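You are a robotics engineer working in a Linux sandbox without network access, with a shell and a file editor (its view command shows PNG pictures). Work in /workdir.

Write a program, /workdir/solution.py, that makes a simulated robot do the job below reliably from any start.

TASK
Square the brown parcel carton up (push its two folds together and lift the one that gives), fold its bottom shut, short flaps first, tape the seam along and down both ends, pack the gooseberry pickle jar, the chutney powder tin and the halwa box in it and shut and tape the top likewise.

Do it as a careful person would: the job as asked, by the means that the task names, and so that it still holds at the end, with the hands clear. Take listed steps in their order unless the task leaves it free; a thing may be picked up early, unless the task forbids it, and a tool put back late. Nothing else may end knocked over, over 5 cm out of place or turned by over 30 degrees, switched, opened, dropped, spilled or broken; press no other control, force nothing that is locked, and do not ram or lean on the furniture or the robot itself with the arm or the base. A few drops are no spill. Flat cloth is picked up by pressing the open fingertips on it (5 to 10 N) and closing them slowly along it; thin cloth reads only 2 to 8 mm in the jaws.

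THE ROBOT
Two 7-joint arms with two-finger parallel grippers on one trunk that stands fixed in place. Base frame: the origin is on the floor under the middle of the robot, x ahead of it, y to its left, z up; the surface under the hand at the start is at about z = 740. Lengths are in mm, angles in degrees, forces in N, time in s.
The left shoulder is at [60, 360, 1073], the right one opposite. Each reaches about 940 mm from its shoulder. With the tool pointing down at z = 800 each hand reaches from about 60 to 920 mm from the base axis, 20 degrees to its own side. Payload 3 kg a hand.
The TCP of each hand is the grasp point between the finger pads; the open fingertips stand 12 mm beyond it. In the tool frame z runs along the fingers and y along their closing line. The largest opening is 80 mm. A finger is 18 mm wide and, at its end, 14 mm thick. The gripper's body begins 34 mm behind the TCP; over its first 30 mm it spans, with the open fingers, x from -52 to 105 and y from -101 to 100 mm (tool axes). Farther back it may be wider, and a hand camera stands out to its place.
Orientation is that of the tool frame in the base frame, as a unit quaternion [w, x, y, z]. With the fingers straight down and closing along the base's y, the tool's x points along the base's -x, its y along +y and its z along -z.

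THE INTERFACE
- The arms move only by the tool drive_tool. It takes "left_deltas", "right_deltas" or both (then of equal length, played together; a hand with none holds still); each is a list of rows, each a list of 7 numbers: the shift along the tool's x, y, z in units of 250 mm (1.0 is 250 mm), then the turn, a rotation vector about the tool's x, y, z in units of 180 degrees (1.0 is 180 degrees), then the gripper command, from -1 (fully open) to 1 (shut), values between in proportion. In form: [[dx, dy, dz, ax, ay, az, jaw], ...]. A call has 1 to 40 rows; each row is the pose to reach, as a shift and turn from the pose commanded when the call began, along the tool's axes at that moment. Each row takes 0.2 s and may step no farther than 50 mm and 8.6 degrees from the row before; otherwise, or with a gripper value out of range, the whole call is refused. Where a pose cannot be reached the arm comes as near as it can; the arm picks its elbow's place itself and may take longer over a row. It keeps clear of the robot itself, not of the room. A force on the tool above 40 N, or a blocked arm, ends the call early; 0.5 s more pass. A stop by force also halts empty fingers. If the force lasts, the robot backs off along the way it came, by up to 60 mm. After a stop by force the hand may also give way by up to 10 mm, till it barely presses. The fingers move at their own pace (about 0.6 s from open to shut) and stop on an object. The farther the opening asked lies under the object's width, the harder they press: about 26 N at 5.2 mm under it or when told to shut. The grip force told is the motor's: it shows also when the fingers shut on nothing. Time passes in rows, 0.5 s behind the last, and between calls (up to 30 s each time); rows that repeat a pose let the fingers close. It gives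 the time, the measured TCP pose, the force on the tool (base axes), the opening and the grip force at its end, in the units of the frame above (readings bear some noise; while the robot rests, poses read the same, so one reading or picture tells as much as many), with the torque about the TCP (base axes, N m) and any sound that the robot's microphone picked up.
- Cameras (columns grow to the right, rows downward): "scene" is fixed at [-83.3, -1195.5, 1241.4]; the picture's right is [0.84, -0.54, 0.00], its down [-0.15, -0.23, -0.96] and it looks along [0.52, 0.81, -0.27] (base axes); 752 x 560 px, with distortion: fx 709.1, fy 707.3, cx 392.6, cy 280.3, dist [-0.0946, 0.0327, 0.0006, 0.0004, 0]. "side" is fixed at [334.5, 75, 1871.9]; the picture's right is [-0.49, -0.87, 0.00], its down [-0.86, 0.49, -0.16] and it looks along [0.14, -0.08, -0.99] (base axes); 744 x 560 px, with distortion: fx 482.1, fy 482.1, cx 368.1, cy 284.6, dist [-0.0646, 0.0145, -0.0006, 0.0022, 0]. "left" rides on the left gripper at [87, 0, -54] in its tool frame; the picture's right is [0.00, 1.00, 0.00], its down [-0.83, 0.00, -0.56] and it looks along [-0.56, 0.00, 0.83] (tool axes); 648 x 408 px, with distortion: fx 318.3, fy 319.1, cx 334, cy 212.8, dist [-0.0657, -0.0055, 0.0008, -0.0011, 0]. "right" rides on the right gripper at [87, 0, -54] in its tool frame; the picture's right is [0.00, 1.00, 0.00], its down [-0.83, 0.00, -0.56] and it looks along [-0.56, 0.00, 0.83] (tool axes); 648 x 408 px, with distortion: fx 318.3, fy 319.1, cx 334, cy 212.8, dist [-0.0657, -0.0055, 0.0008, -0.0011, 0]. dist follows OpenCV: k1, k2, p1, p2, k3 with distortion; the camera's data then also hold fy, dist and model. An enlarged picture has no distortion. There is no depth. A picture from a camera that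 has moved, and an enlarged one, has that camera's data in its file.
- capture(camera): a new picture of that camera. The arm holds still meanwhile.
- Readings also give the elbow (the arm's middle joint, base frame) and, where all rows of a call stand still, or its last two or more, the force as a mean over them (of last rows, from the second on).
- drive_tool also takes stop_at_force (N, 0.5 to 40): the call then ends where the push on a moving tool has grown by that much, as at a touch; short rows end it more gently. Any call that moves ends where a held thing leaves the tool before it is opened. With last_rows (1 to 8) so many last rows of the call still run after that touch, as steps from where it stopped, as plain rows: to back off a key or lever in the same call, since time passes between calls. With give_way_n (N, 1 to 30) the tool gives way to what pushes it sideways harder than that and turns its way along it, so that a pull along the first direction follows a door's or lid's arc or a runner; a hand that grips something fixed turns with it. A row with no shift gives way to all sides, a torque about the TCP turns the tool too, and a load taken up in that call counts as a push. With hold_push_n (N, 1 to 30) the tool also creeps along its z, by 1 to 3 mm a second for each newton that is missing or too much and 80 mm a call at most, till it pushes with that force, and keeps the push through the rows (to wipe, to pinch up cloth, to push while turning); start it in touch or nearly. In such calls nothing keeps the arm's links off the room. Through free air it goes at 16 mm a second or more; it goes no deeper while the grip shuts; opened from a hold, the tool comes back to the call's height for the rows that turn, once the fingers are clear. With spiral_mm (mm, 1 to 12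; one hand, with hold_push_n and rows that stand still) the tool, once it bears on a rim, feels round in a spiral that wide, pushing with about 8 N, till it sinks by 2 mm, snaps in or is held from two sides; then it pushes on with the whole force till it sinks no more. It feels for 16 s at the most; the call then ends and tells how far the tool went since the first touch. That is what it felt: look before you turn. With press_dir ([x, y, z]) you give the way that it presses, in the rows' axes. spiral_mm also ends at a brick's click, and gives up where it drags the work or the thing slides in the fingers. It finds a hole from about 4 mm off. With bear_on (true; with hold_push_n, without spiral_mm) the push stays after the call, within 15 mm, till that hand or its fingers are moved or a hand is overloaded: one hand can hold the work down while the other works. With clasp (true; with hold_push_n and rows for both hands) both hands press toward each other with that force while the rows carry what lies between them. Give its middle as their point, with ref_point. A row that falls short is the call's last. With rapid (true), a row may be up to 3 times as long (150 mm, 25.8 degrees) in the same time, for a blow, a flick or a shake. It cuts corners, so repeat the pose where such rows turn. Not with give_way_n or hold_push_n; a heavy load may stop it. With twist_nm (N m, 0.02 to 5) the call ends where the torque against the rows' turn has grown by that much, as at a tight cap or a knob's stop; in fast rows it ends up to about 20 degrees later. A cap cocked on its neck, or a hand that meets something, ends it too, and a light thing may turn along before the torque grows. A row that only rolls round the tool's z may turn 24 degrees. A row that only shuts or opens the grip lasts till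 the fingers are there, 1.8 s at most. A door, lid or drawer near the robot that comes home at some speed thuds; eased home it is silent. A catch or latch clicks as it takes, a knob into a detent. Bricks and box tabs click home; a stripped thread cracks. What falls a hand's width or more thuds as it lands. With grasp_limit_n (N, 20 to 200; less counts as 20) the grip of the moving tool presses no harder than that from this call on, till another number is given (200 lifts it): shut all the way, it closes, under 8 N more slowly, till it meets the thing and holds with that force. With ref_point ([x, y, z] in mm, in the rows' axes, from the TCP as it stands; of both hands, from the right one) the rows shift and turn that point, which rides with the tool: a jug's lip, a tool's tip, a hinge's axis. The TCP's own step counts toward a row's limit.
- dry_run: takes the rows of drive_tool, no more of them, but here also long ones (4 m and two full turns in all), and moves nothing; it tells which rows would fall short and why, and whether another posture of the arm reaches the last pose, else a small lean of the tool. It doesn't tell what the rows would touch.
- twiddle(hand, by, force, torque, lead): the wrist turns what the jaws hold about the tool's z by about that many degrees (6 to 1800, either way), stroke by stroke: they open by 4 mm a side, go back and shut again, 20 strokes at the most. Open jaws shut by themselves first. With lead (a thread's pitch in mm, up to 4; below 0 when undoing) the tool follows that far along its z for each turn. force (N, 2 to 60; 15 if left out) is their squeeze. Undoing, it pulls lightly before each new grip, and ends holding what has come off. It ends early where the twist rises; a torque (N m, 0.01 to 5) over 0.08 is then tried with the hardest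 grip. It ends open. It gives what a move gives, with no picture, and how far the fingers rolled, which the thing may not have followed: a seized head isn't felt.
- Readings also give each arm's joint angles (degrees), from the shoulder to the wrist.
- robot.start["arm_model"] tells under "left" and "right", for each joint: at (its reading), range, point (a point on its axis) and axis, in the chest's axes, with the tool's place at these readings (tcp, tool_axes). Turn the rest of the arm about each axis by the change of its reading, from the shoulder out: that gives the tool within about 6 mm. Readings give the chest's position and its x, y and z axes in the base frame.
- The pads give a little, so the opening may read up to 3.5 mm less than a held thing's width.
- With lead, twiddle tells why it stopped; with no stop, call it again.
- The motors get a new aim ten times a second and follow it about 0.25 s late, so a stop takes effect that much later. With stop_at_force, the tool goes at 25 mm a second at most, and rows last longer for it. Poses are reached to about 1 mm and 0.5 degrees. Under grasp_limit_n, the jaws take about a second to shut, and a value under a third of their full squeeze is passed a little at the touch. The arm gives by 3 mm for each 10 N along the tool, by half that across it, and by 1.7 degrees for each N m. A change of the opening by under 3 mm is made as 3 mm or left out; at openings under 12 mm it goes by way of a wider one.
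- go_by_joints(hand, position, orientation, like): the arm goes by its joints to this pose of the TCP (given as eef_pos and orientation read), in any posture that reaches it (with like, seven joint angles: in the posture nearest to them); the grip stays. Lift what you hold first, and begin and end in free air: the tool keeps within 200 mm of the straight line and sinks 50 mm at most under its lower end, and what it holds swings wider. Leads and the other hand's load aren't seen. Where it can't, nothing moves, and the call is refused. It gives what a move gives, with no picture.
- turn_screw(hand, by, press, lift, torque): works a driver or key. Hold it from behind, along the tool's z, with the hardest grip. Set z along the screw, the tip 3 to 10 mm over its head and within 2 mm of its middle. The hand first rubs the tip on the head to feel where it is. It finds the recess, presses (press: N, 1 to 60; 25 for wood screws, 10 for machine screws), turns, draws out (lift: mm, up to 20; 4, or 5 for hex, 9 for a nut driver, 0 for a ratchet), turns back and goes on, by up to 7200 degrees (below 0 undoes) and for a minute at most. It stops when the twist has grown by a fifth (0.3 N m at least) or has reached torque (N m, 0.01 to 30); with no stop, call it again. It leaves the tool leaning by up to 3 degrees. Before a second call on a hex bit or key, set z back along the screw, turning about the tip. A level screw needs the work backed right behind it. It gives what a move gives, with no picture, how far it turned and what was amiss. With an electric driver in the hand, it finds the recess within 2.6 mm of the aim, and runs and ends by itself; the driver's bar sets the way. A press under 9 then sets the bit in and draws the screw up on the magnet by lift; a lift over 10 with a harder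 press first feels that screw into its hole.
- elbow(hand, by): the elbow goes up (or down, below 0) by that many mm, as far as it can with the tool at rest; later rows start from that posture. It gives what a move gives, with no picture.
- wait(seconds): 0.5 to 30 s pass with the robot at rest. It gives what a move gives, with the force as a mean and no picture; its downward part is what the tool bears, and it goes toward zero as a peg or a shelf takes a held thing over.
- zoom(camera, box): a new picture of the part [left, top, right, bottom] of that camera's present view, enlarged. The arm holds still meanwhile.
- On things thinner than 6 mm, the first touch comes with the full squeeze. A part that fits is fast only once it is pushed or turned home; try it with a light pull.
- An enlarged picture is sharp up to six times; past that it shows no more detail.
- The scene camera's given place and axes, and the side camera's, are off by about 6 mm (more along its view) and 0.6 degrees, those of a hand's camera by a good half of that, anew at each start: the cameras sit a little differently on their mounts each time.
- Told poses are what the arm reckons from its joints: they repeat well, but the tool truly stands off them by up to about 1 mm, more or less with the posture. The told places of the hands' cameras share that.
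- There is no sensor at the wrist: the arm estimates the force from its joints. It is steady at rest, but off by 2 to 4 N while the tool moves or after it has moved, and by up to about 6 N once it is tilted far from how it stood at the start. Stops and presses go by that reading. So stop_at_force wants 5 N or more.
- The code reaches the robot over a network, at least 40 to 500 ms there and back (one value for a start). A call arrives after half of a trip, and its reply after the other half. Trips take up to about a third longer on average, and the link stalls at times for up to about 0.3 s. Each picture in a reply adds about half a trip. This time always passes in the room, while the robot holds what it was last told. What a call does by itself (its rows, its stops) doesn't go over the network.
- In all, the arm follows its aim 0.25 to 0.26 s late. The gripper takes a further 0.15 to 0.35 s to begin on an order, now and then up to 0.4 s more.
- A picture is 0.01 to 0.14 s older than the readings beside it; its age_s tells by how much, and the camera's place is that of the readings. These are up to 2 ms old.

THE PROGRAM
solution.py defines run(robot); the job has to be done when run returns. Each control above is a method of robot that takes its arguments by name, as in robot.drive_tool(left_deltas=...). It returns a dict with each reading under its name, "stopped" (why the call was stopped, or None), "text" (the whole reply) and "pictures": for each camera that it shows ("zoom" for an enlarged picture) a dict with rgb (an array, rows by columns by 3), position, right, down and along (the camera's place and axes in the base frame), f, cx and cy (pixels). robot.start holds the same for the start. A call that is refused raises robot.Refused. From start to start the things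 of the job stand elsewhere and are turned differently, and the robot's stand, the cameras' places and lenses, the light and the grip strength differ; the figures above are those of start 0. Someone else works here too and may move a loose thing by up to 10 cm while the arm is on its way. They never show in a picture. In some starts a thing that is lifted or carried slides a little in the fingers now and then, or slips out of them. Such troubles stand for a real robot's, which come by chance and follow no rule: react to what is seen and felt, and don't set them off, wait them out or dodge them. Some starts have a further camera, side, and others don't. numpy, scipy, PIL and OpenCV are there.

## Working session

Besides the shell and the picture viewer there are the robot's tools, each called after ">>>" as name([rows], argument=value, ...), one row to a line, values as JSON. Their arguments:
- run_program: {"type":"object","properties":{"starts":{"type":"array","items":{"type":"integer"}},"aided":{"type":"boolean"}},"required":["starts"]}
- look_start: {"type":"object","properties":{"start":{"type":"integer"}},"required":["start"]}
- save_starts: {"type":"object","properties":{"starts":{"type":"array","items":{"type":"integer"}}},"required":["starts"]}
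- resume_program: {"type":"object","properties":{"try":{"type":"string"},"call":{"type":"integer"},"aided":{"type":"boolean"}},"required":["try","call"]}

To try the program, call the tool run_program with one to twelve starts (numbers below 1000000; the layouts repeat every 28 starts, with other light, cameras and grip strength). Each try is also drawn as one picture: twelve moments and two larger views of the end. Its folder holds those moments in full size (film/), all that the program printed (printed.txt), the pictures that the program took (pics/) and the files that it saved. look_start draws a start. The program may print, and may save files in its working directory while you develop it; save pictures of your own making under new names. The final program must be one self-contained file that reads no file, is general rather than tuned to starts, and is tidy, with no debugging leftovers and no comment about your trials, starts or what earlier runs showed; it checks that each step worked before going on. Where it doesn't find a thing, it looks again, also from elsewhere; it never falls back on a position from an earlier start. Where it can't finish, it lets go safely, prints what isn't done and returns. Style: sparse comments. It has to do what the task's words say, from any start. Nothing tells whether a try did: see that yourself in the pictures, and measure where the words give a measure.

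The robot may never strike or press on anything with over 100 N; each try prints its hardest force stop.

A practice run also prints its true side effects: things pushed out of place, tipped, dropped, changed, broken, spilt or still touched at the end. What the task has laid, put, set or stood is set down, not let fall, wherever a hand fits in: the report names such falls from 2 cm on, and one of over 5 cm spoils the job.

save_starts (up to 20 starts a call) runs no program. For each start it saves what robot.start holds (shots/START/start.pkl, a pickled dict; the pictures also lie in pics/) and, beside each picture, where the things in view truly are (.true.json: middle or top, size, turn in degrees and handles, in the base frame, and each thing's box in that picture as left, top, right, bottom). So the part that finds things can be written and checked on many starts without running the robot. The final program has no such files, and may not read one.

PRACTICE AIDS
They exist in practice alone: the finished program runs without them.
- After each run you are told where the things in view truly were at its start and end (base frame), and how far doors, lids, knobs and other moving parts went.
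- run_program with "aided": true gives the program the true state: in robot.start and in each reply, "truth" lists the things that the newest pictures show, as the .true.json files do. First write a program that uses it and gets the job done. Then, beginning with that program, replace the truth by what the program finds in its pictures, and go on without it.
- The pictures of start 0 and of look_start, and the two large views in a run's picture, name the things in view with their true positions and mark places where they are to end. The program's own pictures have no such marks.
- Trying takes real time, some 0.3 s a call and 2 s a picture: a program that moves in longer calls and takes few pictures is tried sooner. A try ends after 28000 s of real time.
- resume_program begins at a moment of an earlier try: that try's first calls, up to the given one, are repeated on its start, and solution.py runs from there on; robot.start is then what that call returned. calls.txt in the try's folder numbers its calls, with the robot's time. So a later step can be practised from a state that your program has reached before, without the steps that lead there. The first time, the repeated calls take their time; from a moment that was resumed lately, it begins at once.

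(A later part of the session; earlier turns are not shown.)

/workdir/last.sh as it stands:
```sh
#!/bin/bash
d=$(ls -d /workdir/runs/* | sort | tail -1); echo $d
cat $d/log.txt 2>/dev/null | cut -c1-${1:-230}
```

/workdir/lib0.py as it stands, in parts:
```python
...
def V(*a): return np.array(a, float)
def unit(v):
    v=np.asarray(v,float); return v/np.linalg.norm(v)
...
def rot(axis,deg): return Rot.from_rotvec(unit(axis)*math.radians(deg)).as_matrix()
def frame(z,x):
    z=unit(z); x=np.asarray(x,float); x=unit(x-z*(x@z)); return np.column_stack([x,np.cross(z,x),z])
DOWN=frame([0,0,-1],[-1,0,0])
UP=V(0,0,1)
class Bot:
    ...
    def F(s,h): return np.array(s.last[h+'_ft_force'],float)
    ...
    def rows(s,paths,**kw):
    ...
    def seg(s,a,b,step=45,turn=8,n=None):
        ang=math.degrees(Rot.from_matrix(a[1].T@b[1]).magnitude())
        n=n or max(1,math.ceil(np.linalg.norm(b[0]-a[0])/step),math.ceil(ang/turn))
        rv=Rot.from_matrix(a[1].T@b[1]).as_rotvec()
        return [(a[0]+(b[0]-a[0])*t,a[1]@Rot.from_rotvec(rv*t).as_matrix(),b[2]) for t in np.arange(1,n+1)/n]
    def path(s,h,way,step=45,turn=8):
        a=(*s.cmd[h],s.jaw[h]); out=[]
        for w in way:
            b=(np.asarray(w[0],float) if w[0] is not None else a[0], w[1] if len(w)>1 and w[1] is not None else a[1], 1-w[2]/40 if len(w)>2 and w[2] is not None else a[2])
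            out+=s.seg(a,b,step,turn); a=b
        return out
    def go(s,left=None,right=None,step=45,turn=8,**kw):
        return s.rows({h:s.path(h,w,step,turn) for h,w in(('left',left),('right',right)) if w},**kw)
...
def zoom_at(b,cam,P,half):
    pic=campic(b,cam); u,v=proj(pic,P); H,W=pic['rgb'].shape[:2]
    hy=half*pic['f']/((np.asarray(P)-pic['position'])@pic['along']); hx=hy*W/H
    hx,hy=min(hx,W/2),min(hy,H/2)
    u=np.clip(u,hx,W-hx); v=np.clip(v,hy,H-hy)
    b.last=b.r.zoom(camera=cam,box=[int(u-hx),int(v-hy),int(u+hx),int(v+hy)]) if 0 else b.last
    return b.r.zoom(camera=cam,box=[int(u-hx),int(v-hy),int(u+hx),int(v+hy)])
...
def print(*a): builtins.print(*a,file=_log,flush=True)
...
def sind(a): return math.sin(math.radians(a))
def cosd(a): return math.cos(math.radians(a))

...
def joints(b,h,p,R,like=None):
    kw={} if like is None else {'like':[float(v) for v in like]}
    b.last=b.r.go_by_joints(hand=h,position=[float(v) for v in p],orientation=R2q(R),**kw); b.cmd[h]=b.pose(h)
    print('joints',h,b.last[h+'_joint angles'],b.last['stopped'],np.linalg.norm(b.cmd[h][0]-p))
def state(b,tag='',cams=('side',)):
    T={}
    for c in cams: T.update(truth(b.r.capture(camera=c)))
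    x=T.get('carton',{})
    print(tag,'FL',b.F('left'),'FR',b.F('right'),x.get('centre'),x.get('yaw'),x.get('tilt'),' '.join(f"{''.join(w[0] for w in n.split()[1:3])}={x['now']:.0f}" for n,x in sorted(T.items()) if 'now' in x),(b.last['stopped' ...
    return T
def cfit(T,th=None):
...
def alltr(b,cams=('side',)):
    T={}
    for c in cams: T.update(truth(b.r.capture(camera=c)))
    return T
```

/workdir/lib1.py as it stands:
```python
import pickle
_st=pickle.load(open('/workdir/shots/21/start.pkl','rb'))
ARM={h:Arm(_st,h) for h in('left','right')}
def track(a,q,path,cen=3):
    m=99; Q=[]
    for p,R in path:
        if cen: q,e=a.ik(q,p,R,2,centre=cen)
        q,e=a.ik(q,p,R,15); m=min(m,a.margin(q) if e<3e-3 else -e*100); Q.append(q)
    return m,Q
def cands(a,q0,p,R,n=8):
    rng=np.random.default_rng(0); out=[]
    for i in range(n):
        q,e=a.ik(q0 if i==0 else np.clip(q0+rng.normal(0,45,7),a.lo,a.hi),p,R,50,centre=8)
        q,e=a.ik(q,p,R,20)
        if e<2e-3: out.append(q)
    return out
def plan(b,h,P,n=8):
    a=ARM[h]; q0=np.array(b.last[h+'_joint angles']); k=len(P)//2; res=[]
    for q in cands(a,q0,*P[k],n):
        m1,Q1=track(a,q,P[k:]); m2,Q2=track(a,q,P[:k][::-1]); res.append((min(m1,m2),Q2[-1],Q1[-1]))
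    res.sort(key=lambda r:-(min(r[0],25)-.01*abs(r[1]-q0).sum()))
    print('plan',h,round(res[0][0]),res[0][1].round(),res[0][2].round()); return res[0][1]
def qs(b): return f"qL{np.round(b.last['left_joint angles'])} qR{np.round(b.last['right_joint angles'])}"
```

>>> resume_program(try="024_start21", call=60, aided=true)

```text
start 21: the program ran to its end; ended at 113 s after 8 calls; force stops 0; side effects: parcel right is still touched; parcel left is still touched; picture: runs/025_start21/film.png
truly, at the start (base frame, mm): brown parcel carton middle [490.0, -10.0, 742.0], turned -90.0 degrees; gooseberry pickle jar middle [606.0, 249.0, 782.0], turned 59.0 degrees; brown parcel carton inside top [445.0, -10.0, 813.0], turned -90.0 degrees; chutney powder tin middle [529.0, 295.0, 783.0], turned 59.0 degrees; halwa box middle [452.0, 341.0, 778.0], turned 59.0 degrees; brown parcel carton back wall middle [490.0, -150.0, 751.0], turned to 178.0 degrees (shut 90.0, open 0.0); brown parcel carton left wall middle [490.0, 20.0, 748.0], turned to 2.0 degrees (shut 90.0, open 0.0); brown parcel carton back bottom flap middle [404.0, -150.0, 751.0], turned to 0.0 degrees (shut 90.0, open 0.0); brown parcel carton right wall middle [490.0, -180.0, 744.0], turned to 2.0 degrees (shut 90.0, open 0.0); brown parcel carton front bottom flap middle [404.0, -10.0, 742.0], turned to 0.0 degrees (shut 90.0, open 0.0); brown parcel carton back top flap middle [576.0, -150.0, 751.0], turned to 0.0 degrees (shut 90.0, open 0.0); brown parcel carton left bottom flap middle [408.0, 20.0, 748.0], turned to 0.0 degrees (shut 90.0, open 0.0); brown parcel carton front top flap middle [576.0, -10.0, 742.0], turned to 0.0 degrees (shut 90.0, open 0.0); brown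 parcel carton right bottom flap middle [408.0, -180.0, 744.0], turned to -0.0 degrees (shut 90.0, open 0.0); brown parcel carton left top flap middle [572.0, 20.0, 748.0], turned to 0.0 degrees (shut 90.0, open 0.0); food board middle [529.0, 295.0, 744.0], turned 59.0 degrees
truly, at the end (base frame, mm): brown parcel carton middle [491.0, -166.0, 754.0], turned -94.0 degrees; gooseberry pickle jar middle [606.0, 249.0, 782.0], turned 59.0 degrees; chutney powder tin middle [529.0, 295.0, 783.0], turned 59.0 degrees; halwa box middle [452.0, 341.0, 778.0], turned 59.0 degrees; brown parcel carton left wall middle [498.0, -54.0, 837.0], turned to 106.0 degrees (shut 90.0, open 0.0); brown parcel carton right wall middle [485.0, -256.0, 813.0], turned to 106.0 degrees (shut 90.0, open 0.0); brown parcel carton left bottom flap middle [416.0, -49.0, 837.0], turned to 0.0 degrees (shut 90.0, open 0.0); brown parcel carton right top flap middle [567.0, -261.0, 813.0], turned to -0.0 degrees (shut 90.0, open 0.0); brown parcel carton left top flap middle [580.0, -59.0, 837.0], turned to 0.0 degrees (shut 90.0, open 0.0); brown parcel carton right bottom flap middle [403.0, -251.0, 813.0], turned to -0.0 degrees (shut 90.0, open 0.0); brown parcel carton back wall middle [492.0, -144.0, 896.0], turned to 74.0 degrees (shut 90.0, open 0.0); brown parcel carton back bottom flap middle [406.0, -139.0, 896.0], turned to 0.0 degrees (shut 90.0, open 0.0); brown parcel carton back top flap middle [578.0, -150.0, 896.0], turned to 0.0 degrees (shut 90.0, open 0.0); blue tape gun middle [520.0, -380.0, 769.0], turned 10.0 degrees; brown parcel carton front top flap middle [577.0, -171.0, 754.0], turned to 0.0 degrees (shut 90.0, open 0.0); brown parcel carton front bottom flap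 middle [405.0, -160.0, 754.0], turned to 0.0 degrees (shut 90.0, open 0.0)
truly, parts that move: brown parcel carton back wall turns from 90 (shut) to 0 (open) degrees: 178 at the start, 74 to 178 on the way, 74 at the end; brown parcel carton left wall turns from 90 (shut) to 0 (open) degrees: 2 at the start, 2 to 106 on the way, 106 at the end; brown parcel carton back bottom flap turns from 90 (shut) to 0 (open) degrees: 0 at the start, 0 to 0 on the way, 0 at the end; brown parcel carton right wall turns from 90 (shut) to 0 (open) degrees: 2 at the start, 2 to 106 on the way, 106 at the end; brown parcel carton front bottom flap turns from 90 (shut) to 0 (open) degrees: 0 at the start, 0 to 0 on the way, 0 at the end; brown parcel carton back top flap turns from 90 (shut) to 0 (open) degrees: 0 at the start, 0 to 0 on the way, 0 at the end; brown parcel carton left bottom flap turns from 90 (shut) to 0 (open) degrees: 0 at the start, 0 to 0 on the way, 0 at the end; brown parcel carton front top flap turns from 90 (shut) to 0 (open) degrees: 0 at the start, 0 to 0 on the way, 0 at the end
```

```bash
cd /workdir; ./last.sh 300
```

```text
/workdir/runs/025_start21
[1.1, 10.25, -0.64] [-0.85, -7.52, 1.53] [489.4 -33.7 805.4] [ 488.2 -268.   818.1]
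(0, 3) FL [ 1.1 10.  -0.2] FR [-0.9 -7.2  1.2] [490.0, -159.0, 745.0] -93.0 2 bb=0 bt=0 bw=81 fb=0 ft=0 lb=0 lt=0 lw=99 rb=-0 rt=-0 rw=99 
[2.62, 3.45, -0.34] [0.3, -2.37, -0.06] [488.3 -35.  816.7] [ 488.7 -266.3  830.5]
(12, 0) FL [ 2.8  3.2 -0.6] FR [ 0.3 -2.4 -0.1] [491.0, -162.0, 752.0] -94.0 6 bb=0 bw=75 fb=0 ft=0 lb=0 lt=0 lw=105 rb=-0 rt=-0 rw=105 
[0.73, 5.19, -1.34] [-2.22, -2.85, 0.89] [488.5 -35.4 847.5] [ 488.4 -265.8  860.3]
(30, 0) FL [ 1.2  5.4 -1.5] FR [-2.4 -2.9  1.2] [491.0, -166.0, 754.0] -94.0 7 bb=0 bt=0 bw=74 ft=0 lb=0 lt=0 lw=106 rb=-0 rt=-0 rw=106 
wait FL [ 1.3  5.5 -1.5] FR [-2.2 -3.1  1. ] [491.0, -166.0, 754.0] -94.0 7 bb=0 bt=0 bw=74 ft=0 lb=0 lt=0 lw=106 rb=-0 rt=-0 rw=106 
```

```bash
cd /workdir; cat > exp3.py <<'EOF'
def run(robot):
    b=Bot(robot); o=V(490,-10,748)
    RL=frame(-UP,V(0,1,0))
    b.go(left=[(o+V(0,70,60),DOWN,20),(o+V(0,70,12+4),)])
    b.go(left=[(o+V(0,70,12-9),)],step=2); print(b.F('left'))
    def slide(tag):
        out=[]
        for d in(8,-16,8):
            b.rows({'right':(lambda p:p+[p[-1]]*2)(b.path('right',[(b.cmd['right'][0]+V(d,0,0),)],4))}); out.append(V(*b.last['right_mean force']))
        print(tag,out,'dFx/2',(out[1][0]-out[0][0])/2)
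    for pitch,roll,w in((0,0,30),(8,0,30),(20,0,30),(45,0,30),(0,20,0)):
        R=rot(V(1,0,0),pitch)@frame(-UP,V(0,1,0)) if not roll else rot(V(1,0,0),roll)@DOWN
        tips=np.array([[x,y,12] for x in(-9,9) for y in(-w/2-14,w/2+14)]); dz=-(tips@R.T)[:,2].min()
        P=o+V(0,-170,dz)
        b.go(right=[(P+UP*40,R,w),(P+UP*5,)])
        if pitch in(0,45): slide('air')
        b.go(right=[(P-UP*6,)],step=3); slide((pitch,roll)); b.go(right=[(P+UP*40,)])
    state(b)
EOF
cat lib0.py kin.py lib1.py cl.py exp3.py > solution.py
```

```text
(no output)
```

>>> run_program(starts=[21], aided=true)

```text
start 21: the program ran to its end; ended at 64 s after 42 calls; force stops 1, the hardest at 40 N; side effects: none; picture: runs/026_start21/film.png
truly, at the start (base frame, mm): brown parcel carton middle [490.0, -10.0, 742.0], turned -90.0 degrees; gooseberry pickle jar middle [606.0, 249.0, 782.0], turned 59.0 degrees; brown parcel carton inside top [445.0, -10.0, 813.0], turned -90.0 degrees; chutney powder tin middle [529.0, 295.0, 783.0], turned 59.0 degrees; halwa box middle [452.0, 341.0, 778.0], turned 59.0 degrees; brown parcel carton back wall middle [490.0, -150.0, 751.0], turned to 178.0 degrees (shut 90.0, open 0.0); brown parcel carton left wall middle [490.0, 20.0, 748.0], turned to 2.0 degrees (shut 90.0, open 0.0); brown parcel carton back bottom flap middle [404.0, -150.0, 751.0], turned to 0.0 degrees (shut 90.0, open 0.0); brown parcel carton right wall middle [490.0, -180.0, 744.0], turned to 2.0 degrees (shut 90.0, open 0.0); brown parcel carton front bottom flap middle [404.0, -10.0, 742.0], turned to 0.0 degrees (shut 90.0, open 0.0); brown parcel carton back top flap middle [576.0, -150.0, 751.0], turned to 0.0 degrees (shut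 90.0, open 0.0); brown parcel carton left bottom flap middle [408.0, 20.0, 748.0], turned to 0.0 degrees (shut 90.0, open 0.0); brown parcel carton front top flap middle [576.0, -10.0, 742.0], turned to 0.0 degrees (shut 90.0, open 0.0); brown parcel carton right bottom flap middle [408.0, -180.0, 744.0], turned to -0.0 degrees (shut 90.0, open 0.0); brown parcel carton left top flap middle [572.0, 20.0, 748.0], turned to 0.0 degrees (shut 90.0, open 0.0); food board middle [529.0, 295.0, 744.0], turned 59.0 degrees
truly, at the end (base frame, mm): brown parcel carton middle [497.0, -11.0, 742.0], turned -92.0 degrees; gooseberry pickle jar middle [606.0, 249.0, 782.0], turned 59.0 degrees; brown parcel carton inside top [452.0, -9.0, 813.0], turned -92.0 degrees; chutney powder tin middle [529.0, 295.0, 783.0], turned 59.0 degrees; halwa box middle [452.0, 341.0, 778.0], turned 59.0 degrees; brown parcel carton right wall middle [490.0, -181.0, 744.0], turned to 2.0 degrees (shut 90.0, open 0.0); brown parcel carton back wall middle [491.0, -150.0, 751.0], turned to 178.0 degrees (shut 90.0, open 0.0); brown parcel carton left wall middle [498.0, 20.0, 748.0], turned to 2.0 degrees (shut 90.0, open 0.0); brown parcel carton left bottom flap middle [416.0, 23.0, 748.0], turned to 0.0 degrees (shut 90.0, open 0.0); brown parcel carton right top flap middle [572.0, -184.0, 744.0], turned to 0.0 degrees (shut 90.0, open 0.0); brown parcel carton right bottom flap middle [408.0, -177.0, 744.0], turned to 0.0 degrees (shut 90.0, open 0.0); brown parcel carton back top flap middle [577.0, -154.0, 751.0], turned to 0.0 degrees (shut 90.0, open 0.0); brown parcel carton back bottom flap middle [405.0, -147.0, 751.0], turned to 0.0 degrees (shut 90.0, open 0.0); brown parcel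 carton left top flap middle [580.0, 16.0, 748.0], turned to 0.0 degrees (shut 90.0, open 0.0); brown parcel carton front bottom flap middle [410.0, -7.0, 742.0], turned to -0.0 degrees (shut 90.0, open 0.0); brown parcel carton front top flap middle [583.0, -14.0, 742.0], turned to -0.0 degrees (shut 90.0, open 0.0)
truly, parts that move: brown parcel carton back wall turns from 90 (shut) to 0 (open) degrees: 178 at the start, 178 to 178 on the way, 178 at the end; brown parcel carton left wall turns from 90 (shut) to 0 (open) degrees: 2 at the start, 2 to 2 on the way, 2 at the end; brown parcel carton back bottom flap turns from 90 (shut) to 0 (open) degrees: 0 at the start, 0 to 0 on the way, 0 at the end; brown parcel carton right wall turns from 90 (shut) to 0 (open) degrees: 2 at the start, 2 to 2 on the way, 2 at the end; brown parcel carton front bottom flap turns from 90 (shut) to 0 (open) degrees: 0 at the start, 0 to 0 on the way, -0 at the end; brown parcel carton back top flap turns from 90 (shut) to 0 (open) degrees: 0 at the start, 0 to 0 on the way, 0 at the end; brown parcel carton left bottom flap turns from 90 (shut) to 0 (open) degrees: 0 at the start, 0 to 0 on the way, 0 at the end; brown parcel carton front top flap turns from 90 (shut) to 0 (open) degrees: 0 at the start, 0 to 0 on the way, -0 at the end
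```

```bash
cd /workdir; ./last.sh 300
```

```text
/workdir/runs/026_start21
SHORT t: 2.5
left_eef_pos: [489.2, 69.6, 815.2]
left_orientation: [0.001, -0.002, 1.0, -0.001]
left_ft_force: [1.1, -0.5, 0.1]
left_torque: [-0.04, 0.29, 0.02]
left_grip_width: 20.1
left_grasp_force: 0.0
left_joint angles: [20.7, 22.3, 12.1, 133.3, -10.7, 25.1, 41.9]
left_elbow: [235.9, 275.0, 1335.0]
left hand out of reach, approached as far as the arm can: row 9 (row 9: the arm would meet the other ar
SHORT t: 5.3
left_eef_pos: [489.8, 67.2, 797.8]
left_orientation: [0.001, -0.002, 1.0, -0.002]
left_ft_force: [0.1, 0.2, 1.5]
left_torque: [-0.02, -0.09, 0.08]
left_grip_width: 20.1
left_grasp_force: 0.0
left_joint angles: [18.7, 25.4, 13.8, 132.3, -14.7, 23.5, 44.9]
left_elbow: [249.9, 275.0, 1323.9]
left hand out of reach, approached as far as the arm can: row 11 (row 11: the arm would meet the other 
[0.1 0.2 1.5]
air [array([-1.8,  1.2,  0.5]), array([ 1.7,  0.8, -0.7]), array([-1.6,  1.5,  0.6])] dFx/2 1.74
(0, 0) [array([-9.8,  0.9, 19.9]), array([ 6. ,  0.6, 16.1]), array([-10.5,   0.2,  21. ])] dFx/2 7.9350000000000005
(8, 0) [array([-9.1,  0.4, 19.7]), array([ 7.8, -0. , 15.2]), array([-9.6, -0.3, 20.7])] dFx/2 8.459999999999999
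(20, 0) [array([-10.8,   0.8,  22.6]), array([ 0.2,  1.2, -1.5]), array([-2.4,  1.8, -0.1])] dFx/2 5.52
air [array([-2.7, -0.8, -0.1]), array([0.5, 0.5, 0.8]), array([-2.4, -0.3, -0.6])] dFx/2 1.56
(45, 0) [array([-13.3,  -1.3,  24.5]), array([ 7.6,  0.7, 21. ]), array([-12. ,  -2.1,  26.5])] dFx/2 10.45
air [array([-2.3,  1.5, -1.6]), array([ 0.8,  0.8, -2.1]), array([-0.5,  0.3, -2. ])] dFx/2 1.54
(0, 20) [array([-7.3,  0.7, 15.2]), array([ 7.7,  0.4, 11.5]), array([-6.3,  1.9, 16.1])] dFx/2 7.5
 FL [-0.1  0.1 -0.3] FR [ 0.9  1.1 -2.4] [497.0, -11.0, 742.0] -92.0 0 bb=0 bt=0 bw=178 fb=-0 ft=-0 lb=0 lt=0 lw=2 rb=0 rt=0 rw=2 
```

```bash
cd /workdir; cat > cl.py <<'EOF'
HH=('left','right')
def stand_up(b,o,ex,th,goal,yaw,h='left',p0=35,r=48):
    ez=np.cross(UP,ex); H=140*sind(th)+7; c0=V(o[0],o[1],740+H/2)+ex*70*cosd(th)
    def grip(be,ph,t,lift,cam,slide=0):
        Q=rot(UP,yaw*t)@rot(-ex,be); c=c0+(goal-c0)*t+ez*slide; c[2]=740+121*sind(be)+H/2*cosd(be)+lift
        d=rot(-ex,ph)@ez
        return c+Q@(UP*(H/2-1.7)-ez*51-d*r),Q@frame(d,ex*cam)
    def carry(cam): return [grip(8+82*t,np.interp(t,[0,1],[p0-8,0]),t,np.interp(t,[0,.3,1],[0,12,15]),cam,9*(1-t)) for t in np.linspace(0,1,19)]
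    best=None
    for cam in(1,-1):
        P=carry(cam); at=(grip(0,0,0,0,cam)[0],P[0][1]); pre=(at[0]-ez*55+UP*5,at[1]); hi=(pre[0]+UP*130,at[1])
        m,q=plan(b,h,[hi,pre,at]+P[::3])
        if best is None or m>best[0]+3: best=(m,q,P,at,pre,hi)
    m,q,P,at,pre,hi=best
    joints(b,h,*hi,q)
    b.go(**{h:[(*pre,80),at]},step=25); state(b,'at'); print(qs(b))
    b.rows({h:[(*at,0)]+b.seg((*at,0),(*P[0],.25),step=8)+[(*P[0],1)]}); state(b,'pinch'); print(b.last[h+'_grip_width'],b.last[h+'_grasp_force'])
    for S in(P[1:7],P[7:13],P[13:]):
        b.rows({h:[(*p,1) for p in S]}); T=state(b,'carry'); print(qs(b),b.last[h+'_grip_width']); o2,R2,_=cfit(T); print(o2,R2.T.round(2).tolist())
        if b.last['stopped']: return
    b.go(**{h:[(b.cmd[h][0]-UP*15,)]},step=4); state(b,'down')
    b.go(**{h:[(None,None,40),(b.cmd[h][0]+UP*80,)]}); return state(b,'off')
EOF
sed -i 's/return res\[0\]\[1\]$/return res[0][0],res[0][1]/' lib1.py
sed -i "s/^    res.sort(key=lambda r:-(min/    if not res: return -99,None\n    res.sort(key=lambda r:-(min/" lib1.py
cat > exp3.py <<'EOF'
def run(robot):
    b=Bot(robot); T=alltr(b); o,R,th=cfit(T); ex=unit(R[:,0]*V(1,1,0)); print(o,ex,th)
    b.go(right=[(b.cmd['right'][0]+UP*80,),(V(480,-480,1050),)])
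    T=stand_up(b,o,ex,th,V(480,-100,0),-25)
    if T: print(cfit(T)); print(list(T))
    b.r.capture(camera='scene')
EOF
cat lib0.py kin.py lib1.py cl.py exp3.py > solution.py
```

```text
(no output)
```

>>> resume_program(try="013_start21", call=46, aided=true)

```text
start 21: the program ran to its end; ended at 109 s after 18 calls; force stops 0; side effects: none; picture: runs/027_start21/film.png
truly, at the start (base frame, mm): brown parcel carton middle [490.0, -10.0, 742.0], turned -90.0 degrees; gooseberry pickle jar middle [606.0, 249.0, 782.0], turned 59.0 degrees; brown parcel carton inside top [445.0, -10.0, 813.0], turned -90.0 degrees; chutney powder tin middle [529.0, 295.0, 783.0], turned 59.0 degrees; halwa box middle [452.0, 341.0, 778.0], turned 59.0 degrees; brown parcel carton back wall middle [490.0, -150.0, 751.0], turned to 178.0 degrees (shut 90.0, open 0.0); brown parcel carton left wall middle [490.0, 20.0, 748.0], turned to 2.0 degrees (shut 90.0, open 0.0); brown parcel carton back bottom flap middle [404.0, -150.0, 751.0], turned to 0.0 degrees (shut 90.0, open 0.0); brown parcel carton right wall middle [490.0, -180.0, 744.0], turned to 2.0 degrees (shut 90.0, open 0.0); brown parcel carton front bottom flap middle [404.0, -10.0, 742.0], turned to 0.0 degrees (shut 90.0, open 0.0); brown parcel carton back top flap middle [576.0, -150.0, 751.0], turned to 0.0 degrees (shut 90.0, open 0.0); brown parcel carton left bottom flap middle [408.0, 20.0, 748.0], turned to 0.0 degrees (shut 90.0, open 0.0); brown parcel carton front top flap middle [576.0, -10.0, 742.0], turned to 0.0 degrees (shut 90.0, open 0.0); brown parcel carton right bottom flap middle [408.0, -180.0, 744.0], turned to -0.0 degrees (shut 90.0, open 0.0); brown parcel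 carton left top flap middle [572.0, 20.0, 748.0], turned to 0.0 degrees (shut 90.0, open 0.0); food board middle [529.0, 295.0, 744.0], turned 59.0 degrees
truly, at the end (base frame, mm): brown parcel carton middle [422.0, -55.0, 861.0], turned -115.0 degrees; gooseberry pickle jar middle [606.0, 249.0, 782.0], turned 59.0 degrees; brown parcel carton inside top [487.0, -86.0, 906.0], turned -115.0 degrees; chutney powder tin middle [529.0, 295.0, 783.0], turned 59.0 degrees; halwa box middle [452.0, 341.0, 778.0], turned 59.0 degrees; brown parcel carton back bottom flap middle [527.0, -153.0, 948.0], turned to 0.1 degrees (shut 90.0, open 0.0); brown parcel carton left bottom flap middle [519.0, -12.0, 944.0], turned to 0.0 degrees (shut 90.0, open 0.0); brown parcel carton right bottom flap middle [430.0, -196.0, 944.0], turned to -0.0 degrees (shut 90.0, open 0.0); brown parcel carton front bottom flap middle [422.0, -55.0, 948.0], turned to 0.0 degrees (shut 90.0, open 0.0); brown parcel carton back wall middle [527.0, -153.0, 861.0], turned to 108.2 degrees (shut 90.0, open 0.0); brown parcel carton left wall middle [519.0, -12.0, 861.0], turned to 71.8 degrees (shut 90.0, open 0.0); brown parcel carton right wall middle [431.0, -196.0, 861.0], turned to 71.8 degrees (shut 90.0, open 0.0); brown parcel carton back top flap middle [527.0, -153.0, 775.0], turned to -0.0 degrees (shut 90.0, open 0.0); brown parcel carton left top flap middle [519.0, -12.0, 779.0], turned to 0.0 degrees (shut 90.0, open 0.0); brown parcel carton right top flap middle [430.0, -196.0, 779.0], turned to -0.0 degrees (shut 90.0, open 0.0); brown parcel carton front top flap middle [423.0, -55.0, 775.0], turned to 1.3 degrees (shut 90.0, open 0.0)
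truly, parts that move: brown parcel carton back wall turns from 90 (shut) to 0 (open) degrees: 178 at the start, 107.9 to 178 on the way, 108.2 at the end; brown parcel carton left wall turns from 90 (shut) to 0 (open) degrees: 2 at the start, 2 to 72.1 on the way, 71.8 at the end; brown parcel carton back bottom flap turns from 90 (shut) to 0 (open) degrees: 0 at the start, -11.7 to 0.1 on the way, 0.1 at the end; brown parcel carton right wall turns from 90 (shut) to 0 (open) degrees: 2 at the start, 2 to 72.1 on the way, 71.8 at the end; brown parcel carton front bottom flap turns from 90 (shut) to 0 (open) degrees: 0 at the start, 0 to 0 on the way, 0 at the end; brown parcel carton back top flap turns from 90 (shut) to 0 (open) degrees: 0 at the start, 0 to 0 on the way, -0 at the end; brown parcel carton left bottom flap turns from 90 (shut) to 0 (open) degrees: 0 at the start, 0 to 0 on the way, 0 at the end; brown parcel carton front top flap turns from 90 (shut) to 0 (open) degrees: 0 at the start, 0 to 4.1 on the way, 1.3 at the end
```

```bash
cd /workdir; ./last.sh 300
```

```text
/workdir/runs/027_start21
[ 489.3 -151.   743.8] [-0. -1. -0.] 62.3
plan left -28 [-31. -99.  86. 121.  68.  52. 119.] [-82. -59. 104.  89.  58.  78.  81.]
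plan left 30 [   6.   46.   82.  120. -101.   93.   34.] [ -8.  69.  85.  88. -69.  86. -37.]
joints left [7.3, 42.3, 79.7, 119.6, -98.2, 89.6, 34.6] None 0.4061600423564701
at FL [ 0.1 -2.  -0.1] FR [-0.2  1.7 -0.6] [489.0, -151.0, 742.0] -90.0 0 bb=0 bt=0 bw=118 fb=0 ft=0 lb=0 lt=0 lw=62 rb=-0 rt=-0 rw=62 
qL[  15.   53.   62.  116. -112.   85.   41.] qR[ 28. -24. -42. 140. -18.  59.  -2.]
pinch FL [ 1.5 -1.   1.7] FR [-0.5  1.4 -0.4] [486.0, -158.0, 760.0] -87.0 11 bb=-12 bt=0 bw=112 fb=0 ft=4 lb=0 lt=0 lw=68 rb=-0 rt=-0 rw=68 
6.5 20.3
carry FL [-0.3 -1.1 -1.5] FR [ 0.   1.8 -0.6] [425.0, -114.0, 835.0] -97.0 50 bb=-3 bt=0 bw=116 fb=0 ft=2 lb=0 lt=0 lw=64 rb=-0 rt=-0 rw=64 
qL[-11.  48.  81. 116. -93.  68.  10.] qR[ 28. -24. -42. 140. -18.  59.  -2.] 3.4
[ 426.7 -113.7  835.9] [[-0.13, -0.99, -0.02], [0.64, -0.07, -0.77], [0.76, -0.11, 0.64]]
carry FL [ 0.2 -0.9 -0.5] FR [-0.1  1.2 -0.4] [417.0, -92.0, 868.0] -106.0 69 bb=-2 bt=0 bw=108 fb=0 ft=1 lb=0 lt=0 lw=72 rb=-0 rt=-0 rw=72 
qL[-16.  56.  85. 106. -77.  71. -16.] qR[ 28. -24. -42. 140. -18.  59.  -2.] 3.4
[418.8 -92.  868.4] [[-0.28, -0.96, -0.02], [0.35, -0.08, -0.93], [0.89, -0.27, 0.36]]
carry FL [ 1.4  1.7 -1.1] FR [ 0.   0.8 -0.3] [422.0, -57.0, 869.0] -115.0 87 bb=-2 bt=0 bw=108 fb=0 ft=1 lb=0 lt=0 lw=72 rb=-0 rt=-0 rw=72 
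qL[ -8.  64.  81.  89. -64.  82. -38.] qR[ 28. -24. -42. 140. -18.  59.  -2.] 3.4
[423.7 -57.3 868.8] [[-0.42, -0.91, -0.03], [0.06, 0.0, -1.0], [0.9, -0.42, 0.05]]
down FL [1.1 1.8 6. ] FR [-0.1  0.7  0. ] [420.0, -57.0, 863.0] -115.0 90 bb=0 bt=0 bw=108 fb=0 ft=1 lb=0 lt=0 lw=72 rb=-0 rt=-0 rw=72 
off FL [-0.1 -1.5 -0.8] FR [-0.3  0.9 -0.2] [422.0, -55.0, 861.0] -115.0 90 bb=0 bt=-0 bw=108 fb=0 ft=1 lb=0 lt=0 lw=72 rb=-0 rt=-0 rw=72 
(array([423.7, -55.7, 861.3]), array([[-0.4, -0. ,  0.9],
       [-0.9,  0. , -0.4],
       [-0. , -1. , -0. ]]), 71.8)
['carton', 'gooseberry pickle jar', 'carton inside', 'chutney powder tin', 'halwa box', 'carton back bottom flap', 'carton left bottom flap', 'carton right bottom flap', 'carton front bottom flap', 'carton back wall', 'carton left wall', 'carton right wall', 'carton back top flap', 'carton left top 
```

```bash
cd /workdir; tail -5 runs/027_start21/calls.txt; cat > fl.py <<'EOF'
def ufit(T):
    o,R,th=cfit(T); e=unit(R[:,0]*V(1,1,0)); n=unit(R[:,2]*V(1,1,0))
    c=o+70*(e*cosd(th)+n*sind(th)); return V(c[0],c[1],740),e,n,th
def reach(b,h,way,up=120):
    hi=(way[0][0]+UP*up,way[0][1]); m,q=plan(b,h,[hi]+way); joints(b,h,*hi,q)
def crease_short(b,c,e,zh,deep=-7,p=37,cam=1):
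    def P(g,s,z):
        inw=-g*e; R=frame(inw*cosd(p)-UP*sind(p),UP*cam)
        return c+g*e*(101.7-s)+UP*(zh+z)-R@V(-9*cam,0,12),R
    G={'left':-1,'right':1}
    for h,g in G.items(): reach(b,h,[P(g,-45,35),P(g,17,deep)],90)
    def mv(*W,**kw): b.go(**{h:[(*P(g,*w),0) for w in W] for h,g in G.items()},**kw)
    mv((-45,35)); print(qs(b))
    for W in(((-15,35),(0,32)),((17,22),),((17,5),),((17,deep),),((17,10),),((17,30),(-10,45),(-45,60))):
        mv(*W,step=6); T=state(b,W[-1]); print(ufit(T))
        if b.last['stopped']: return
    b.go(**{h:[(b.cmd[h][0]+UP*80+g*e*120,)] for h,g in G.items()}); return T
def press_short(b,c,e,n,zh,h='right',off=25):
    R=frame(-UP,n); P=lambda s,z:(c+n*off+e*s+UP*(zh+z+12),R)
    reach(b,h,[P(0,85),P(0,-30)],30)
    b.go(**{h:[(*P(0,85),80)]})
    for W in(((0,0),),((0,-12),),((0,-20),),((0,45),)):
        b.go(**{h:[P(*w) for w in W]},step=10); T=state(b,W[-1],('side','right'))
        if b.last['stopped']: return
EOF
cat > exp3.py <<'EOF'
def run(robot):
    b=Bot(robot); c,e,n,th=ufit(alltr(b)); print(c,e,n,th)
    T=crease_short(b,c,e,168)
    if T:
        c,e,n,th=ufit(T)
        b.go(left=[(b.cmd['left'][0]+V(0,120,0),)])
        press_short(b,c,e,n,168)
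EOF
cat lib0.py kin.py lib1.py cl.py fl.py exp3.py > solution.py
```

```text
60 106.9 s drive_tool
61 107.0 s capture
62 109.1 s drive_tool
63 109.2 s capture
64 109.3 s capture
```

>>> resume_program(try="027_start21", call=63, aided=true)

```text
start 21: the program ran to its end; ended at 124 s after 12 calls; force stops 1, the hardest at 40 N; side effects: parcel left bottom is still touched; parcel right bottom is still touched; picture: runs/028_start21/film.png
truly, at the start (base frame, mm): brown parcel carton middle [490.0, -10.0, 742.0], turned -90.0 degrees; gooseberry pickle jar middle [606.0, 249.0, 782.0], turned 59.0 degrees; brown parcel carton inside top [445.0, -10.0, 813.0], turned -90.0 degrees; chutney powder tin middle [529.0, 295.0, 783.0], turned 59.0 degrees; halwa box middle [452.0, 341.0, 778.0], turned 59.0 degrees; brown parcel carton back wall middle [490.0, -150.0, 751.0], turned to 178.0 degrees (shut 90.0, open 0.0); brown parcel carton left wall middle [490.0, 20.0, 748.0], turned to 2.0 degrees (shut 90.0, open 0.0); brown parcel carton back bottom flap middle [404.0, -150.0, 751.0], turned to 0.0 degrees (shut 90.0, open 0.0); brown parcel carton right wall middle [490.0, -180.0, 744.0], turned to 2.0 degrees (shut 90.0, open 0.0); brown parcel carton front bottom flap middle [404.0, -10.0, 742.0], turned to 0.0 degrees (shut 90.0, open 0.0); brown parcel carton back top flap middle [576.0, -150.0, 751.0], turned to 0.0 degrees (shut 90.0, open 0.0); brown parcel carton left bottom flap middle [408.0, 20.0, 748.0], turned to 0.0 degrees (shut 90.0, open 0.0); brown parcel carton front top flap middle [576.0, -10.0, 742.0], turned to 0.0 degrees (shut 90.0, open 0.0); brown parcel carton right bottom flap middle [408.0, -180.0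, 744.0], turned to -0.0 degrees (shut 90.0, open 0.0); brown parcel carton left top flap middle [572.0, 20.0, 748.0], turned to 0.0 degrees (shut 90.0, open 0.0); food board middle [529.0, 295.0, 744.0], turned 59.0 degrees
truly, at the end (base frame, mm): brown parcel carton middle [417.0, -68.0, 861.0], turned -117.0 degrees; gooseberry pickle jar middle [606.0, 249.0, 782.0], turned 59.0 degrees; brown parcel carton inside top [480.0, -101.0, 906.0], turned -117.0 degrees; chutney powder tin middle [529.0, 295.0, 783.0], turned 59.0 degrees; halwa box middle [452.0, 341.0, 778.0], turned 59.0 degrees; brown parcel carton right bottom flap middle [446.0, -171.0, 931.0], turned to 51.3 degrees (shut 90.0, open 0.0); brown parcel carton left bottom flap middle [510.0, -40.0, 928.0], turned to 56.6 degrees (shut 90.0, open 0.0); brown parcel carton left wall middle [525.0, -14.0, 861.0], turned to 86.5 degrees (shut 90.0, open 0.0); brown parcel carton right wall middle [432.0, -195.0, 861.0], turned to 86.5 degrees (shut 90.0, open 0.0); brown parcel carton front bottom flap middle [416.0, -68.0, 948.0], turned to -1.1 degrees (shut 90.0, open 0.0); brown parcel carton back bottom flap middle [541.0, -141.0, 948.0], turned to -1.4 degrees (shut 90.0, open 0.0); brown parcel carton back wall middle [540.0, -141.0, 861.0], turned to 93.5 degrees (shut 90.0, open 0.0); brown parcel carton left top flap middle [525.0, -14.0, 779.0], turned to 0.0 degrees (shut 90.0, open 0.0); brown parcel carton right top flap middle [432.0, -195.0, 779.0], turned to -0.0 degrees (shut 90.0, open 0.0); brown parcel carton front top flap middle [417.0, -68.0, 775.0], turned to 0.5 degrees (shut 90.0, open 0.0); brown parcel carton back top flap middle [541.0, -141.0, 775.0], turned to -0.7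 degrees (shut 90.0, open 0.0)
truly, parts that move: brown parcel carton back wall turns from 90 (shut) to 0 (open) degrees: 178 at the start, 93.5 to 178 on the way, 93.5 at the end; brown parcel carton left wall turns from 90 (shut) to 0 (open) degrees: 2 at the start, 2 to 86.5 on the way, 86.5 at the end; brown parcel carton back bottom flap turns from 90 (shut) to 0 (open) degrees: 0 at the start, -11.7 to 0.1 on the way, -1.4 at the end; brown parcel carton right wall turns from 90 (shut) to 0 (open) degrees: 2 at the start, 2 to 86.5 on the way, 86.5 at the end; brown parcel carton front bottom flap turns from 90 (shut) to 0 (open) degrees: 0 at the start, -6.1 to 0 on the way, -1.1 at the end; brown parcel carton back top flap turns from 90 (shut) to 0 (open) degrees: 0 at the start, -0.7 to 0.5 on the way, -0.7 at the end; brown parcel carton left bottom flap turns from 90 (shut) to 0 (open) degrees: 0 at the start, 0 to 57.3 on the way, 56.6 at the end; brown parcel carton front top flap turns from 90 (shut) to 0 (open) degrees: 0 at the start, 0 to 4.1 on the way, 0.5 at the end
```

```bash
cd /workdir; ./last.sh 300
```

```text
/workdir/runs/028_start21
[ 474.4 -103.9  740. ] [-0.4 -0.9 -0. ] [ 0.9 -0.4 -0. ] 71.8
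plan left 38 [-50.  39.  80. 119.  19.  53.  81.] [-33.  49.  67. 122.  15.  36.  76.]
joints left [-49.3, 37.5, 79.5, 118.5, 20.6, 53.4, 79.3] None 0.26975560994171033
plan right 6 [  1. -40.   4. 168.  74.  49.  69.] [  7.  -8.  10. 160. 108.  39.  35.]
joints right [1.5, -39.8, 3.9, 167.8, 74.3, 48.4, 68.7] None 0.34775106356295754
qL[-41.  43.  69. 121.  18.  46.  74.] qR[  4. -24.   3. 168.  90.  43.  47.]
(0, 32) FL [1.5 7.4 4.4] FR [-1.9 -4.8  4. ] [417.0, -62.0, 861.0] -117.0 90 bb=0 bt=0 bw=99 fb=0 ft=1 lb=16 lt=0 lw=81 rb=15 rt=-0 rw=81 
(array([ 475.3, -103.8,  740. ]), array([-0.5, -0.9, -0. ]), array([ 0.9, -0.5, -0. ]), 81.0)
(17, 22) FL [ 1.3  7.5 10.2] FR [-1.4 -4.2  8.8] [416.0, -63.0, 861.0] -118.0 90 bb=-2 bt=0 bw=97 fb=-2 ft=1 lb=39 lt=0 lw=83 rb=39 rt=-0 rw=83 
(array([ 474.8, -103.9,  740. ]), array([-0.5, -0.9, -0. ]), array([ 0.9, -0.5, -0. ]), 82.9)
(17, 5) FL [-0.7  4.3 29.2] FR [ 1.8 -0.6 26.2] [416.0, -63.0, 861.0] -118.0 90 bb=-6 bt=0 bw=97 fb=-6 ft=1 lb=57 lt=0 lw=83 rb=55 rt=-0 rw=83 
(array([ 475.4, -104. ,  740. ]), array([-0.5, -0.9, -0. ]), array([ 0.9, -0.5, -0. ]), 83.3)
(17, -7) FL [2.  6.2 5.5] FR [-0.9 -0.4  6.2] [417.0, -68.0, 861.0] -117.0 90 bb=-1 bt=-1 bw=94 fb=-1 ft=1 lb=57 lt=0 lw=86 rb=51 rt=-0 rw=86 stopped in row 2 (right hand): the force on the tool passed 
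(array([ 478.3, -104.4,  740. ]), array([-0.5, -0.9, -0. ]), array([ 0.9, -0.5,  0. ]), 86.5)
```

```bash
cd /workdir; tail -3 runs/028_start21/calls.txt; cat > exp3.py <<'EOF'
def run(robot):
    b=Bot(robot); c,e,n,th=ufit(alltr(b)); G={'left':-1,'right':1}; p=37; zh=168
    def P(g,s,z):
        inw=-g*e; R=frame(inw*cosd(p)-UP*sind(p),UP)
        return c+g*e*(101.7-s)+UP*(zh+z)-R@V(-9,0,12),R
    for W in((17,30),(-5,45),(17,20),(18,10),(18,3),(18,-3),(18,10),(18,25),(-5,45)):
        b.go(**{h:[(*P(g,*W),0)] for h,g in G.items()},step=5); state(b,W)
        if b.last['stopped']: break
    b.go(**{h:[(b.cmd[h][0]+UP*80+g*e*150,)] for h,g in G.items()}); state(b,'rest')
    zoom_at(b,'side',c+UP*200,150)
EOF
cat lib0.py kin.py lib1.py cl.py fl.py exp3.py > solution.py
```

```text
73 122.8 s capture
74 123.9 s drive_tool
75 124.0 s capture
```

>>> resume_program(try="028_start21", call=75, aided=true)

```text
start 21: the program ran to its end; ended at 140 s after 22 calls; force stops 1, the hardest at 40 N; side effects: none; picture: runs/029_start21/film.png
truly, at the start (base frame, mm): brown parcel carton middle [490.0, -10.0, 742.0], turned -90.0 degrees; gooseberry pickle jar middle [606.0, 249.0, 782.0], turned 59.0 degrees; brown parcel carton inside top [445.0, -10.0, 813.0], turned -90.0 degrees; chutney powder tin middle [529.0, 295.0, 783.0], turned 59.0 degrees; halwa box middle [452.0, 341.0, 778.0], turned 59.0 degrees; brown parcel carton back wall middle [490.0, -150.0, 751.0], turned to 178.0 degrees (shut 90.0, open 0.0); brown parcel carton left wall middle [490.0, 20.0, 748.0], turned to 2.0 degrees (shut 90.0, open 0.0); brown parcel carton back bottom flap middle [404.0, -150.0, 751.0], turned to 0.0 degrees (shut 90.0, open 0.0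); brown parcel carton right wall middle [490.0, -180.0, 744.0], turned to 2.0 degrees (shut 90.0, open 0.0); brown parcel carton front bottom flap middle [404.0, -10.0, 742.0], turned to 0.0 degrees (shut 90.0, open 0.0); brown parcel carton back top flap middle [576.0, -150.0, 751.0], turned to 0.0 degrees (shut 90.0, open 0.0); brown parcel carton left bottom flap middle [408.0, 20.0, 748.0], turned to 0.0 degrees (shut 90.0, open 0.0); brown parcel carton front top flap middle [576.0, -10.0, 742.0], turned to 0.0 degrees (shut 90.0, open 0.0); brown parcel carton right bottom flap middle [408.0, -180.0, 744.0], turned to -0.0 degrees (shut 90.0, open 0.0); brown parcel carton left top flap middle [572.0, 20.0, 748.0], turned to 0.0 degrees (shut 90.0, open 0.0); food board middle [529.0, 295.0, 744.0], turned 59.0 degrees
truly, at the end (base frame, mm): brown parcel carton middle [415.0, -72.0, 861.0], turned -117.0 degrees; brown parcel carton inside top [479.0, -104.0, 906.0], turned -117.0 degrees; chutney powder tin middle [529.0, 295.0, 783.0], turned 59.0 degrees; halwa box middle [452.0, 341.0, 778.0], turned 59.0 degrees; brown parcel carton left bottom flap middle [513.0, -39.0, 931.0], turned to 50.2 degrees (shut 90.0, open 0.0); brown parcel carton right bottom flap middle [445.0, -170.0, 930.0], turned to 52.2 degrees (shut 90.0, open 0.0); brown parcel carton right wall middle [432.0, -195.0, 861.0], turned to 89.7 degrees (shut 90.0, open 0.0); brown parcel carton left wall middle [526.0, -14.0, 861.0], turned to 89.7 degrees (shut 90.0, open 0.0); brown parcel carton front bottom flap middle [415.0, -71.0, 948.0], turned to -1.1 degrees (shut 90.0, open 0.0); brown parcel carton back bottom flap middle [543.0, -138.0, 948.0], turned to -1.4 degrees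 (shut 90.0, open 0.0); brown parcel carton right top flap middle [432.0, -195.0, 779.0], turned to -0.0 degrees (shut 90.0, open 0.0); brown parcel carton left top flap middle [526.0, -14.0, 779.0], turned to 0.0 degrees (shut 90.0, open 0.0); brown parcel carton back wall middle [543.0, -138.0, 861.0], turned to 90.3 degrees (shut 90.0, open 0.0); blue tape gun middle [520.0, -380.0, 769.0], turned 10.0 degrees; food board middle [529.0, 295.0, 744.0], turned 59.0 degrees; yellow school t-shirt middle [829.0, 70.0, 775.0], its own corners (two of the hem, then the upper outer ends) [[748.0, 75.0, 742.0], [824.0, 93.0, 741.0], [845.0, -28.0, 741.0], [768.0, 143.0, 743.0]], the middle of its top edge [921.0, 17.0, 742.0], 17% lying open
truly, parts that move: brown parcel carton back wall turns from 90 (shut) to 0 (open) degrees: 178 at the start, 89.5 to 178 on the way, 90.3 at the end; brown parcel carton left wall turns from 90 (shut) to 0 (open) degrees: 2 at the start, 2 to 90.5 on the way, 89.7 at the end; brown parcel carton back bottom flap turns from 90 (shut) to 0 (open) degrees: 0 at the start, -5.5 to 0.1 on the way, -1.4 at the end; brown parcel carton right wall turns from 90 (shut) to 0 (open) degrees: 2 at the start, 2 to 90.5 on the way, 89.7 at the end; brown parcel carton front bottom flap turns from 90 (shut) to 0 (open) degrees: 0 at the start, -6.1 to 0 on the way, -1.1 at the end; brown parcel carton back top flap turns from 90 (shut) to 0 (open) degrees: 0 at the start, -0.7 to 0.5 on the way, 0.2 at the end; brown parcel carton left bottom flap turns from 90 (shut) to 0 (open) degrees: 0 at the start, 0 to 100.1 on the way, 50.2 at the end; brown parcel carton front top flap turns from 90 (shut) to 0 (open) degrees: 0 at the start, -0.1 to 1.3 on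 the way, 0.2 at the end
```

```bash
cd /workdir; ./last.sh 300
```

```text
/workdir/runs/029_start21
(17, 30) FL [-0.5  2.7  0.4] FR [-1.3  0.4 -0.3] [415.0, -72.0, 861.0] -118.0 90 bb=-1 bt=-0 bw=90 fb=-1 ft=0 lb=37 lt=0 lw=90 rb=36 rt=-0 rw=90 
(-5, 45) FL [0.3 2.2 0.8] FR [-1.4  1.3 -0.4] [415.0, -71.0, 861.0] -118.0 90 bb=-1 bt=-0 bw=90 fb=-1 ft=0 lb=30 lt=0 lw=90 rb=26 rt=-0 rw=90 
(17, 20) FL [0.3 4.5 5. ] FR [-3.3 -0.9  6.5] [416.0, -71.0, 861.0] -118.0 90 bb=-1 bt=0 bw=90 fb=-1 ft=0 lb=48 lt=0 lw=90 rb=43 rt=-0 rw=90 
(18, 10) FL [-0.6  1.  13.1] FR [-2.6  2.2 13.2] [416.0, -71.0, 861.0] -118.0 90 bb=-1 bt=0 bw=90 fb=-1 ft=-0 lb=67 lt=0 lw=90 rb=65 rt=-0 rw=90 
(18, 3) FL [1.  2.9 9. ] FR [-1.6  0.4  9.4] [416.0, -71.0, 861.0] -118.0 90 bb=-1 bt=0 bw=90 fb=-1 ft=0 lb=84 lt=0 lw=90 rb=85 rt=-0 rw=90 
(18, -3) FL [-0.6  0.3  8.8] FR [-0.7  3.1 10. ] [416.0, -71.0, 861.0] -118.0 90 bb=-1 bt=0 bw=90 fb=-1 ft=0 lb=100 lt=0 lw=90 rb=104 rt=-0 rw=90 
(18, 10) FL [0.4 4.3 1.5] FR [-1.7 -1.8 -1.4] [416.0, -71.0, 861.0] -118.0 90 bb=-1 bt=0 bw=90 fb=-1 ft=0 lb=72 lt=0 lw=90 rb=71 rt=-0 rw=90 
(18, 25) FL [-0.2  2.1  1.5] FR [ 1.3  1.  -2.5] [415.0, -72.0, 861.0] -117.0 90 bb=-1 bt=0 bw=90 fb=-1 ft=0 lb=50 lt=0 lw=90 rb=52 rt=-0 rw=90 
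(-5, 45) FL [ 0.4  1.1 -0.1] FR [ 0.   3.1 -2.3] [415.0, -72.0, 861.0] -117.0 90 bb=-1 bt=0 bw=90 fb=-1 ft=0 lb=50 lt=0 lw=90 rb=52 rt=-0 rw=90 
rest FL [2.  1.4 0. ] FR [-0.6  1.2 -0.5] [415.0, -72.0, 861.0] -117.0 90 bb=-1 bw=90 fb=-1 lb=50 lt=0 lw=90 rb=52 rt=-0 rw=90 
```

```bash
cd /workdir; tail -3 runs/029_start21/calls.txt; cat >> lib1.py <<'EOF'
def dry(b,h,path):
    p0,R0=b.cmd[h]
    return b.r.dry_run(**{h+'_deltas':[[*map(float,R0.T@(a-p0)/250),*map(float,Rot.from_matrix(R0.T@R).as_rotvec()/math.pi),float(b.jaw[h])] for a,R in path]})
EOF
cat > exp3.py <<'EOF'
def run(robot):
    b=Bot(robot); c,e,n,th=ufit(alltr(b)); zh=168; print(c,e,n)
    b.go(left=[(b.cmd['left'][0]+V(0,150,30),)])
    R=frame(-UP,n); P=lambda s,z:(c+n*28+e*s+UP*(zh+z+12),R)
    reach(b,'right',[P(0,85),P(0,-30)],30)
    b.go(right=[(*P(0,85),80)])
    for W in((0,0),(0,-25),(0,-38),(0,50),(0,0)):
        b.go(right=[P(*W)],step=10); T=state(b,W)
        if b.last['stopped']: return
    print(qs(b))
    def Q(s,z,p,a=0):
        R=frame(n*cosd(p)-UP*sind(p),-n); return c+e*a+n*(s-71.7)+UP*(172+z)-R@V(0,0,12),R
    reach(b,'left',[Q(-120,110,65),Q(0,70,65),Q(30,0,35)],60); print(qs(b))
    for p,z,a in((65,100,0),(65,70,0),(50,60,0),(35,40,0),(35,0,0),(65,70,-70),(35,0,-70)):
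        r=dry(b,'left',[Q(s,z,p,a) for s in np.arange(-120,71,5)]); print(p,z,a,r['text'][:700])
EOF
cat lib0.py kin.py lib1.py cl.py fl.py exp3.py > solution.py
```

```text
95 139.8 s drive_tool
96 139.9 s capture
97 140.0 s zoom
```

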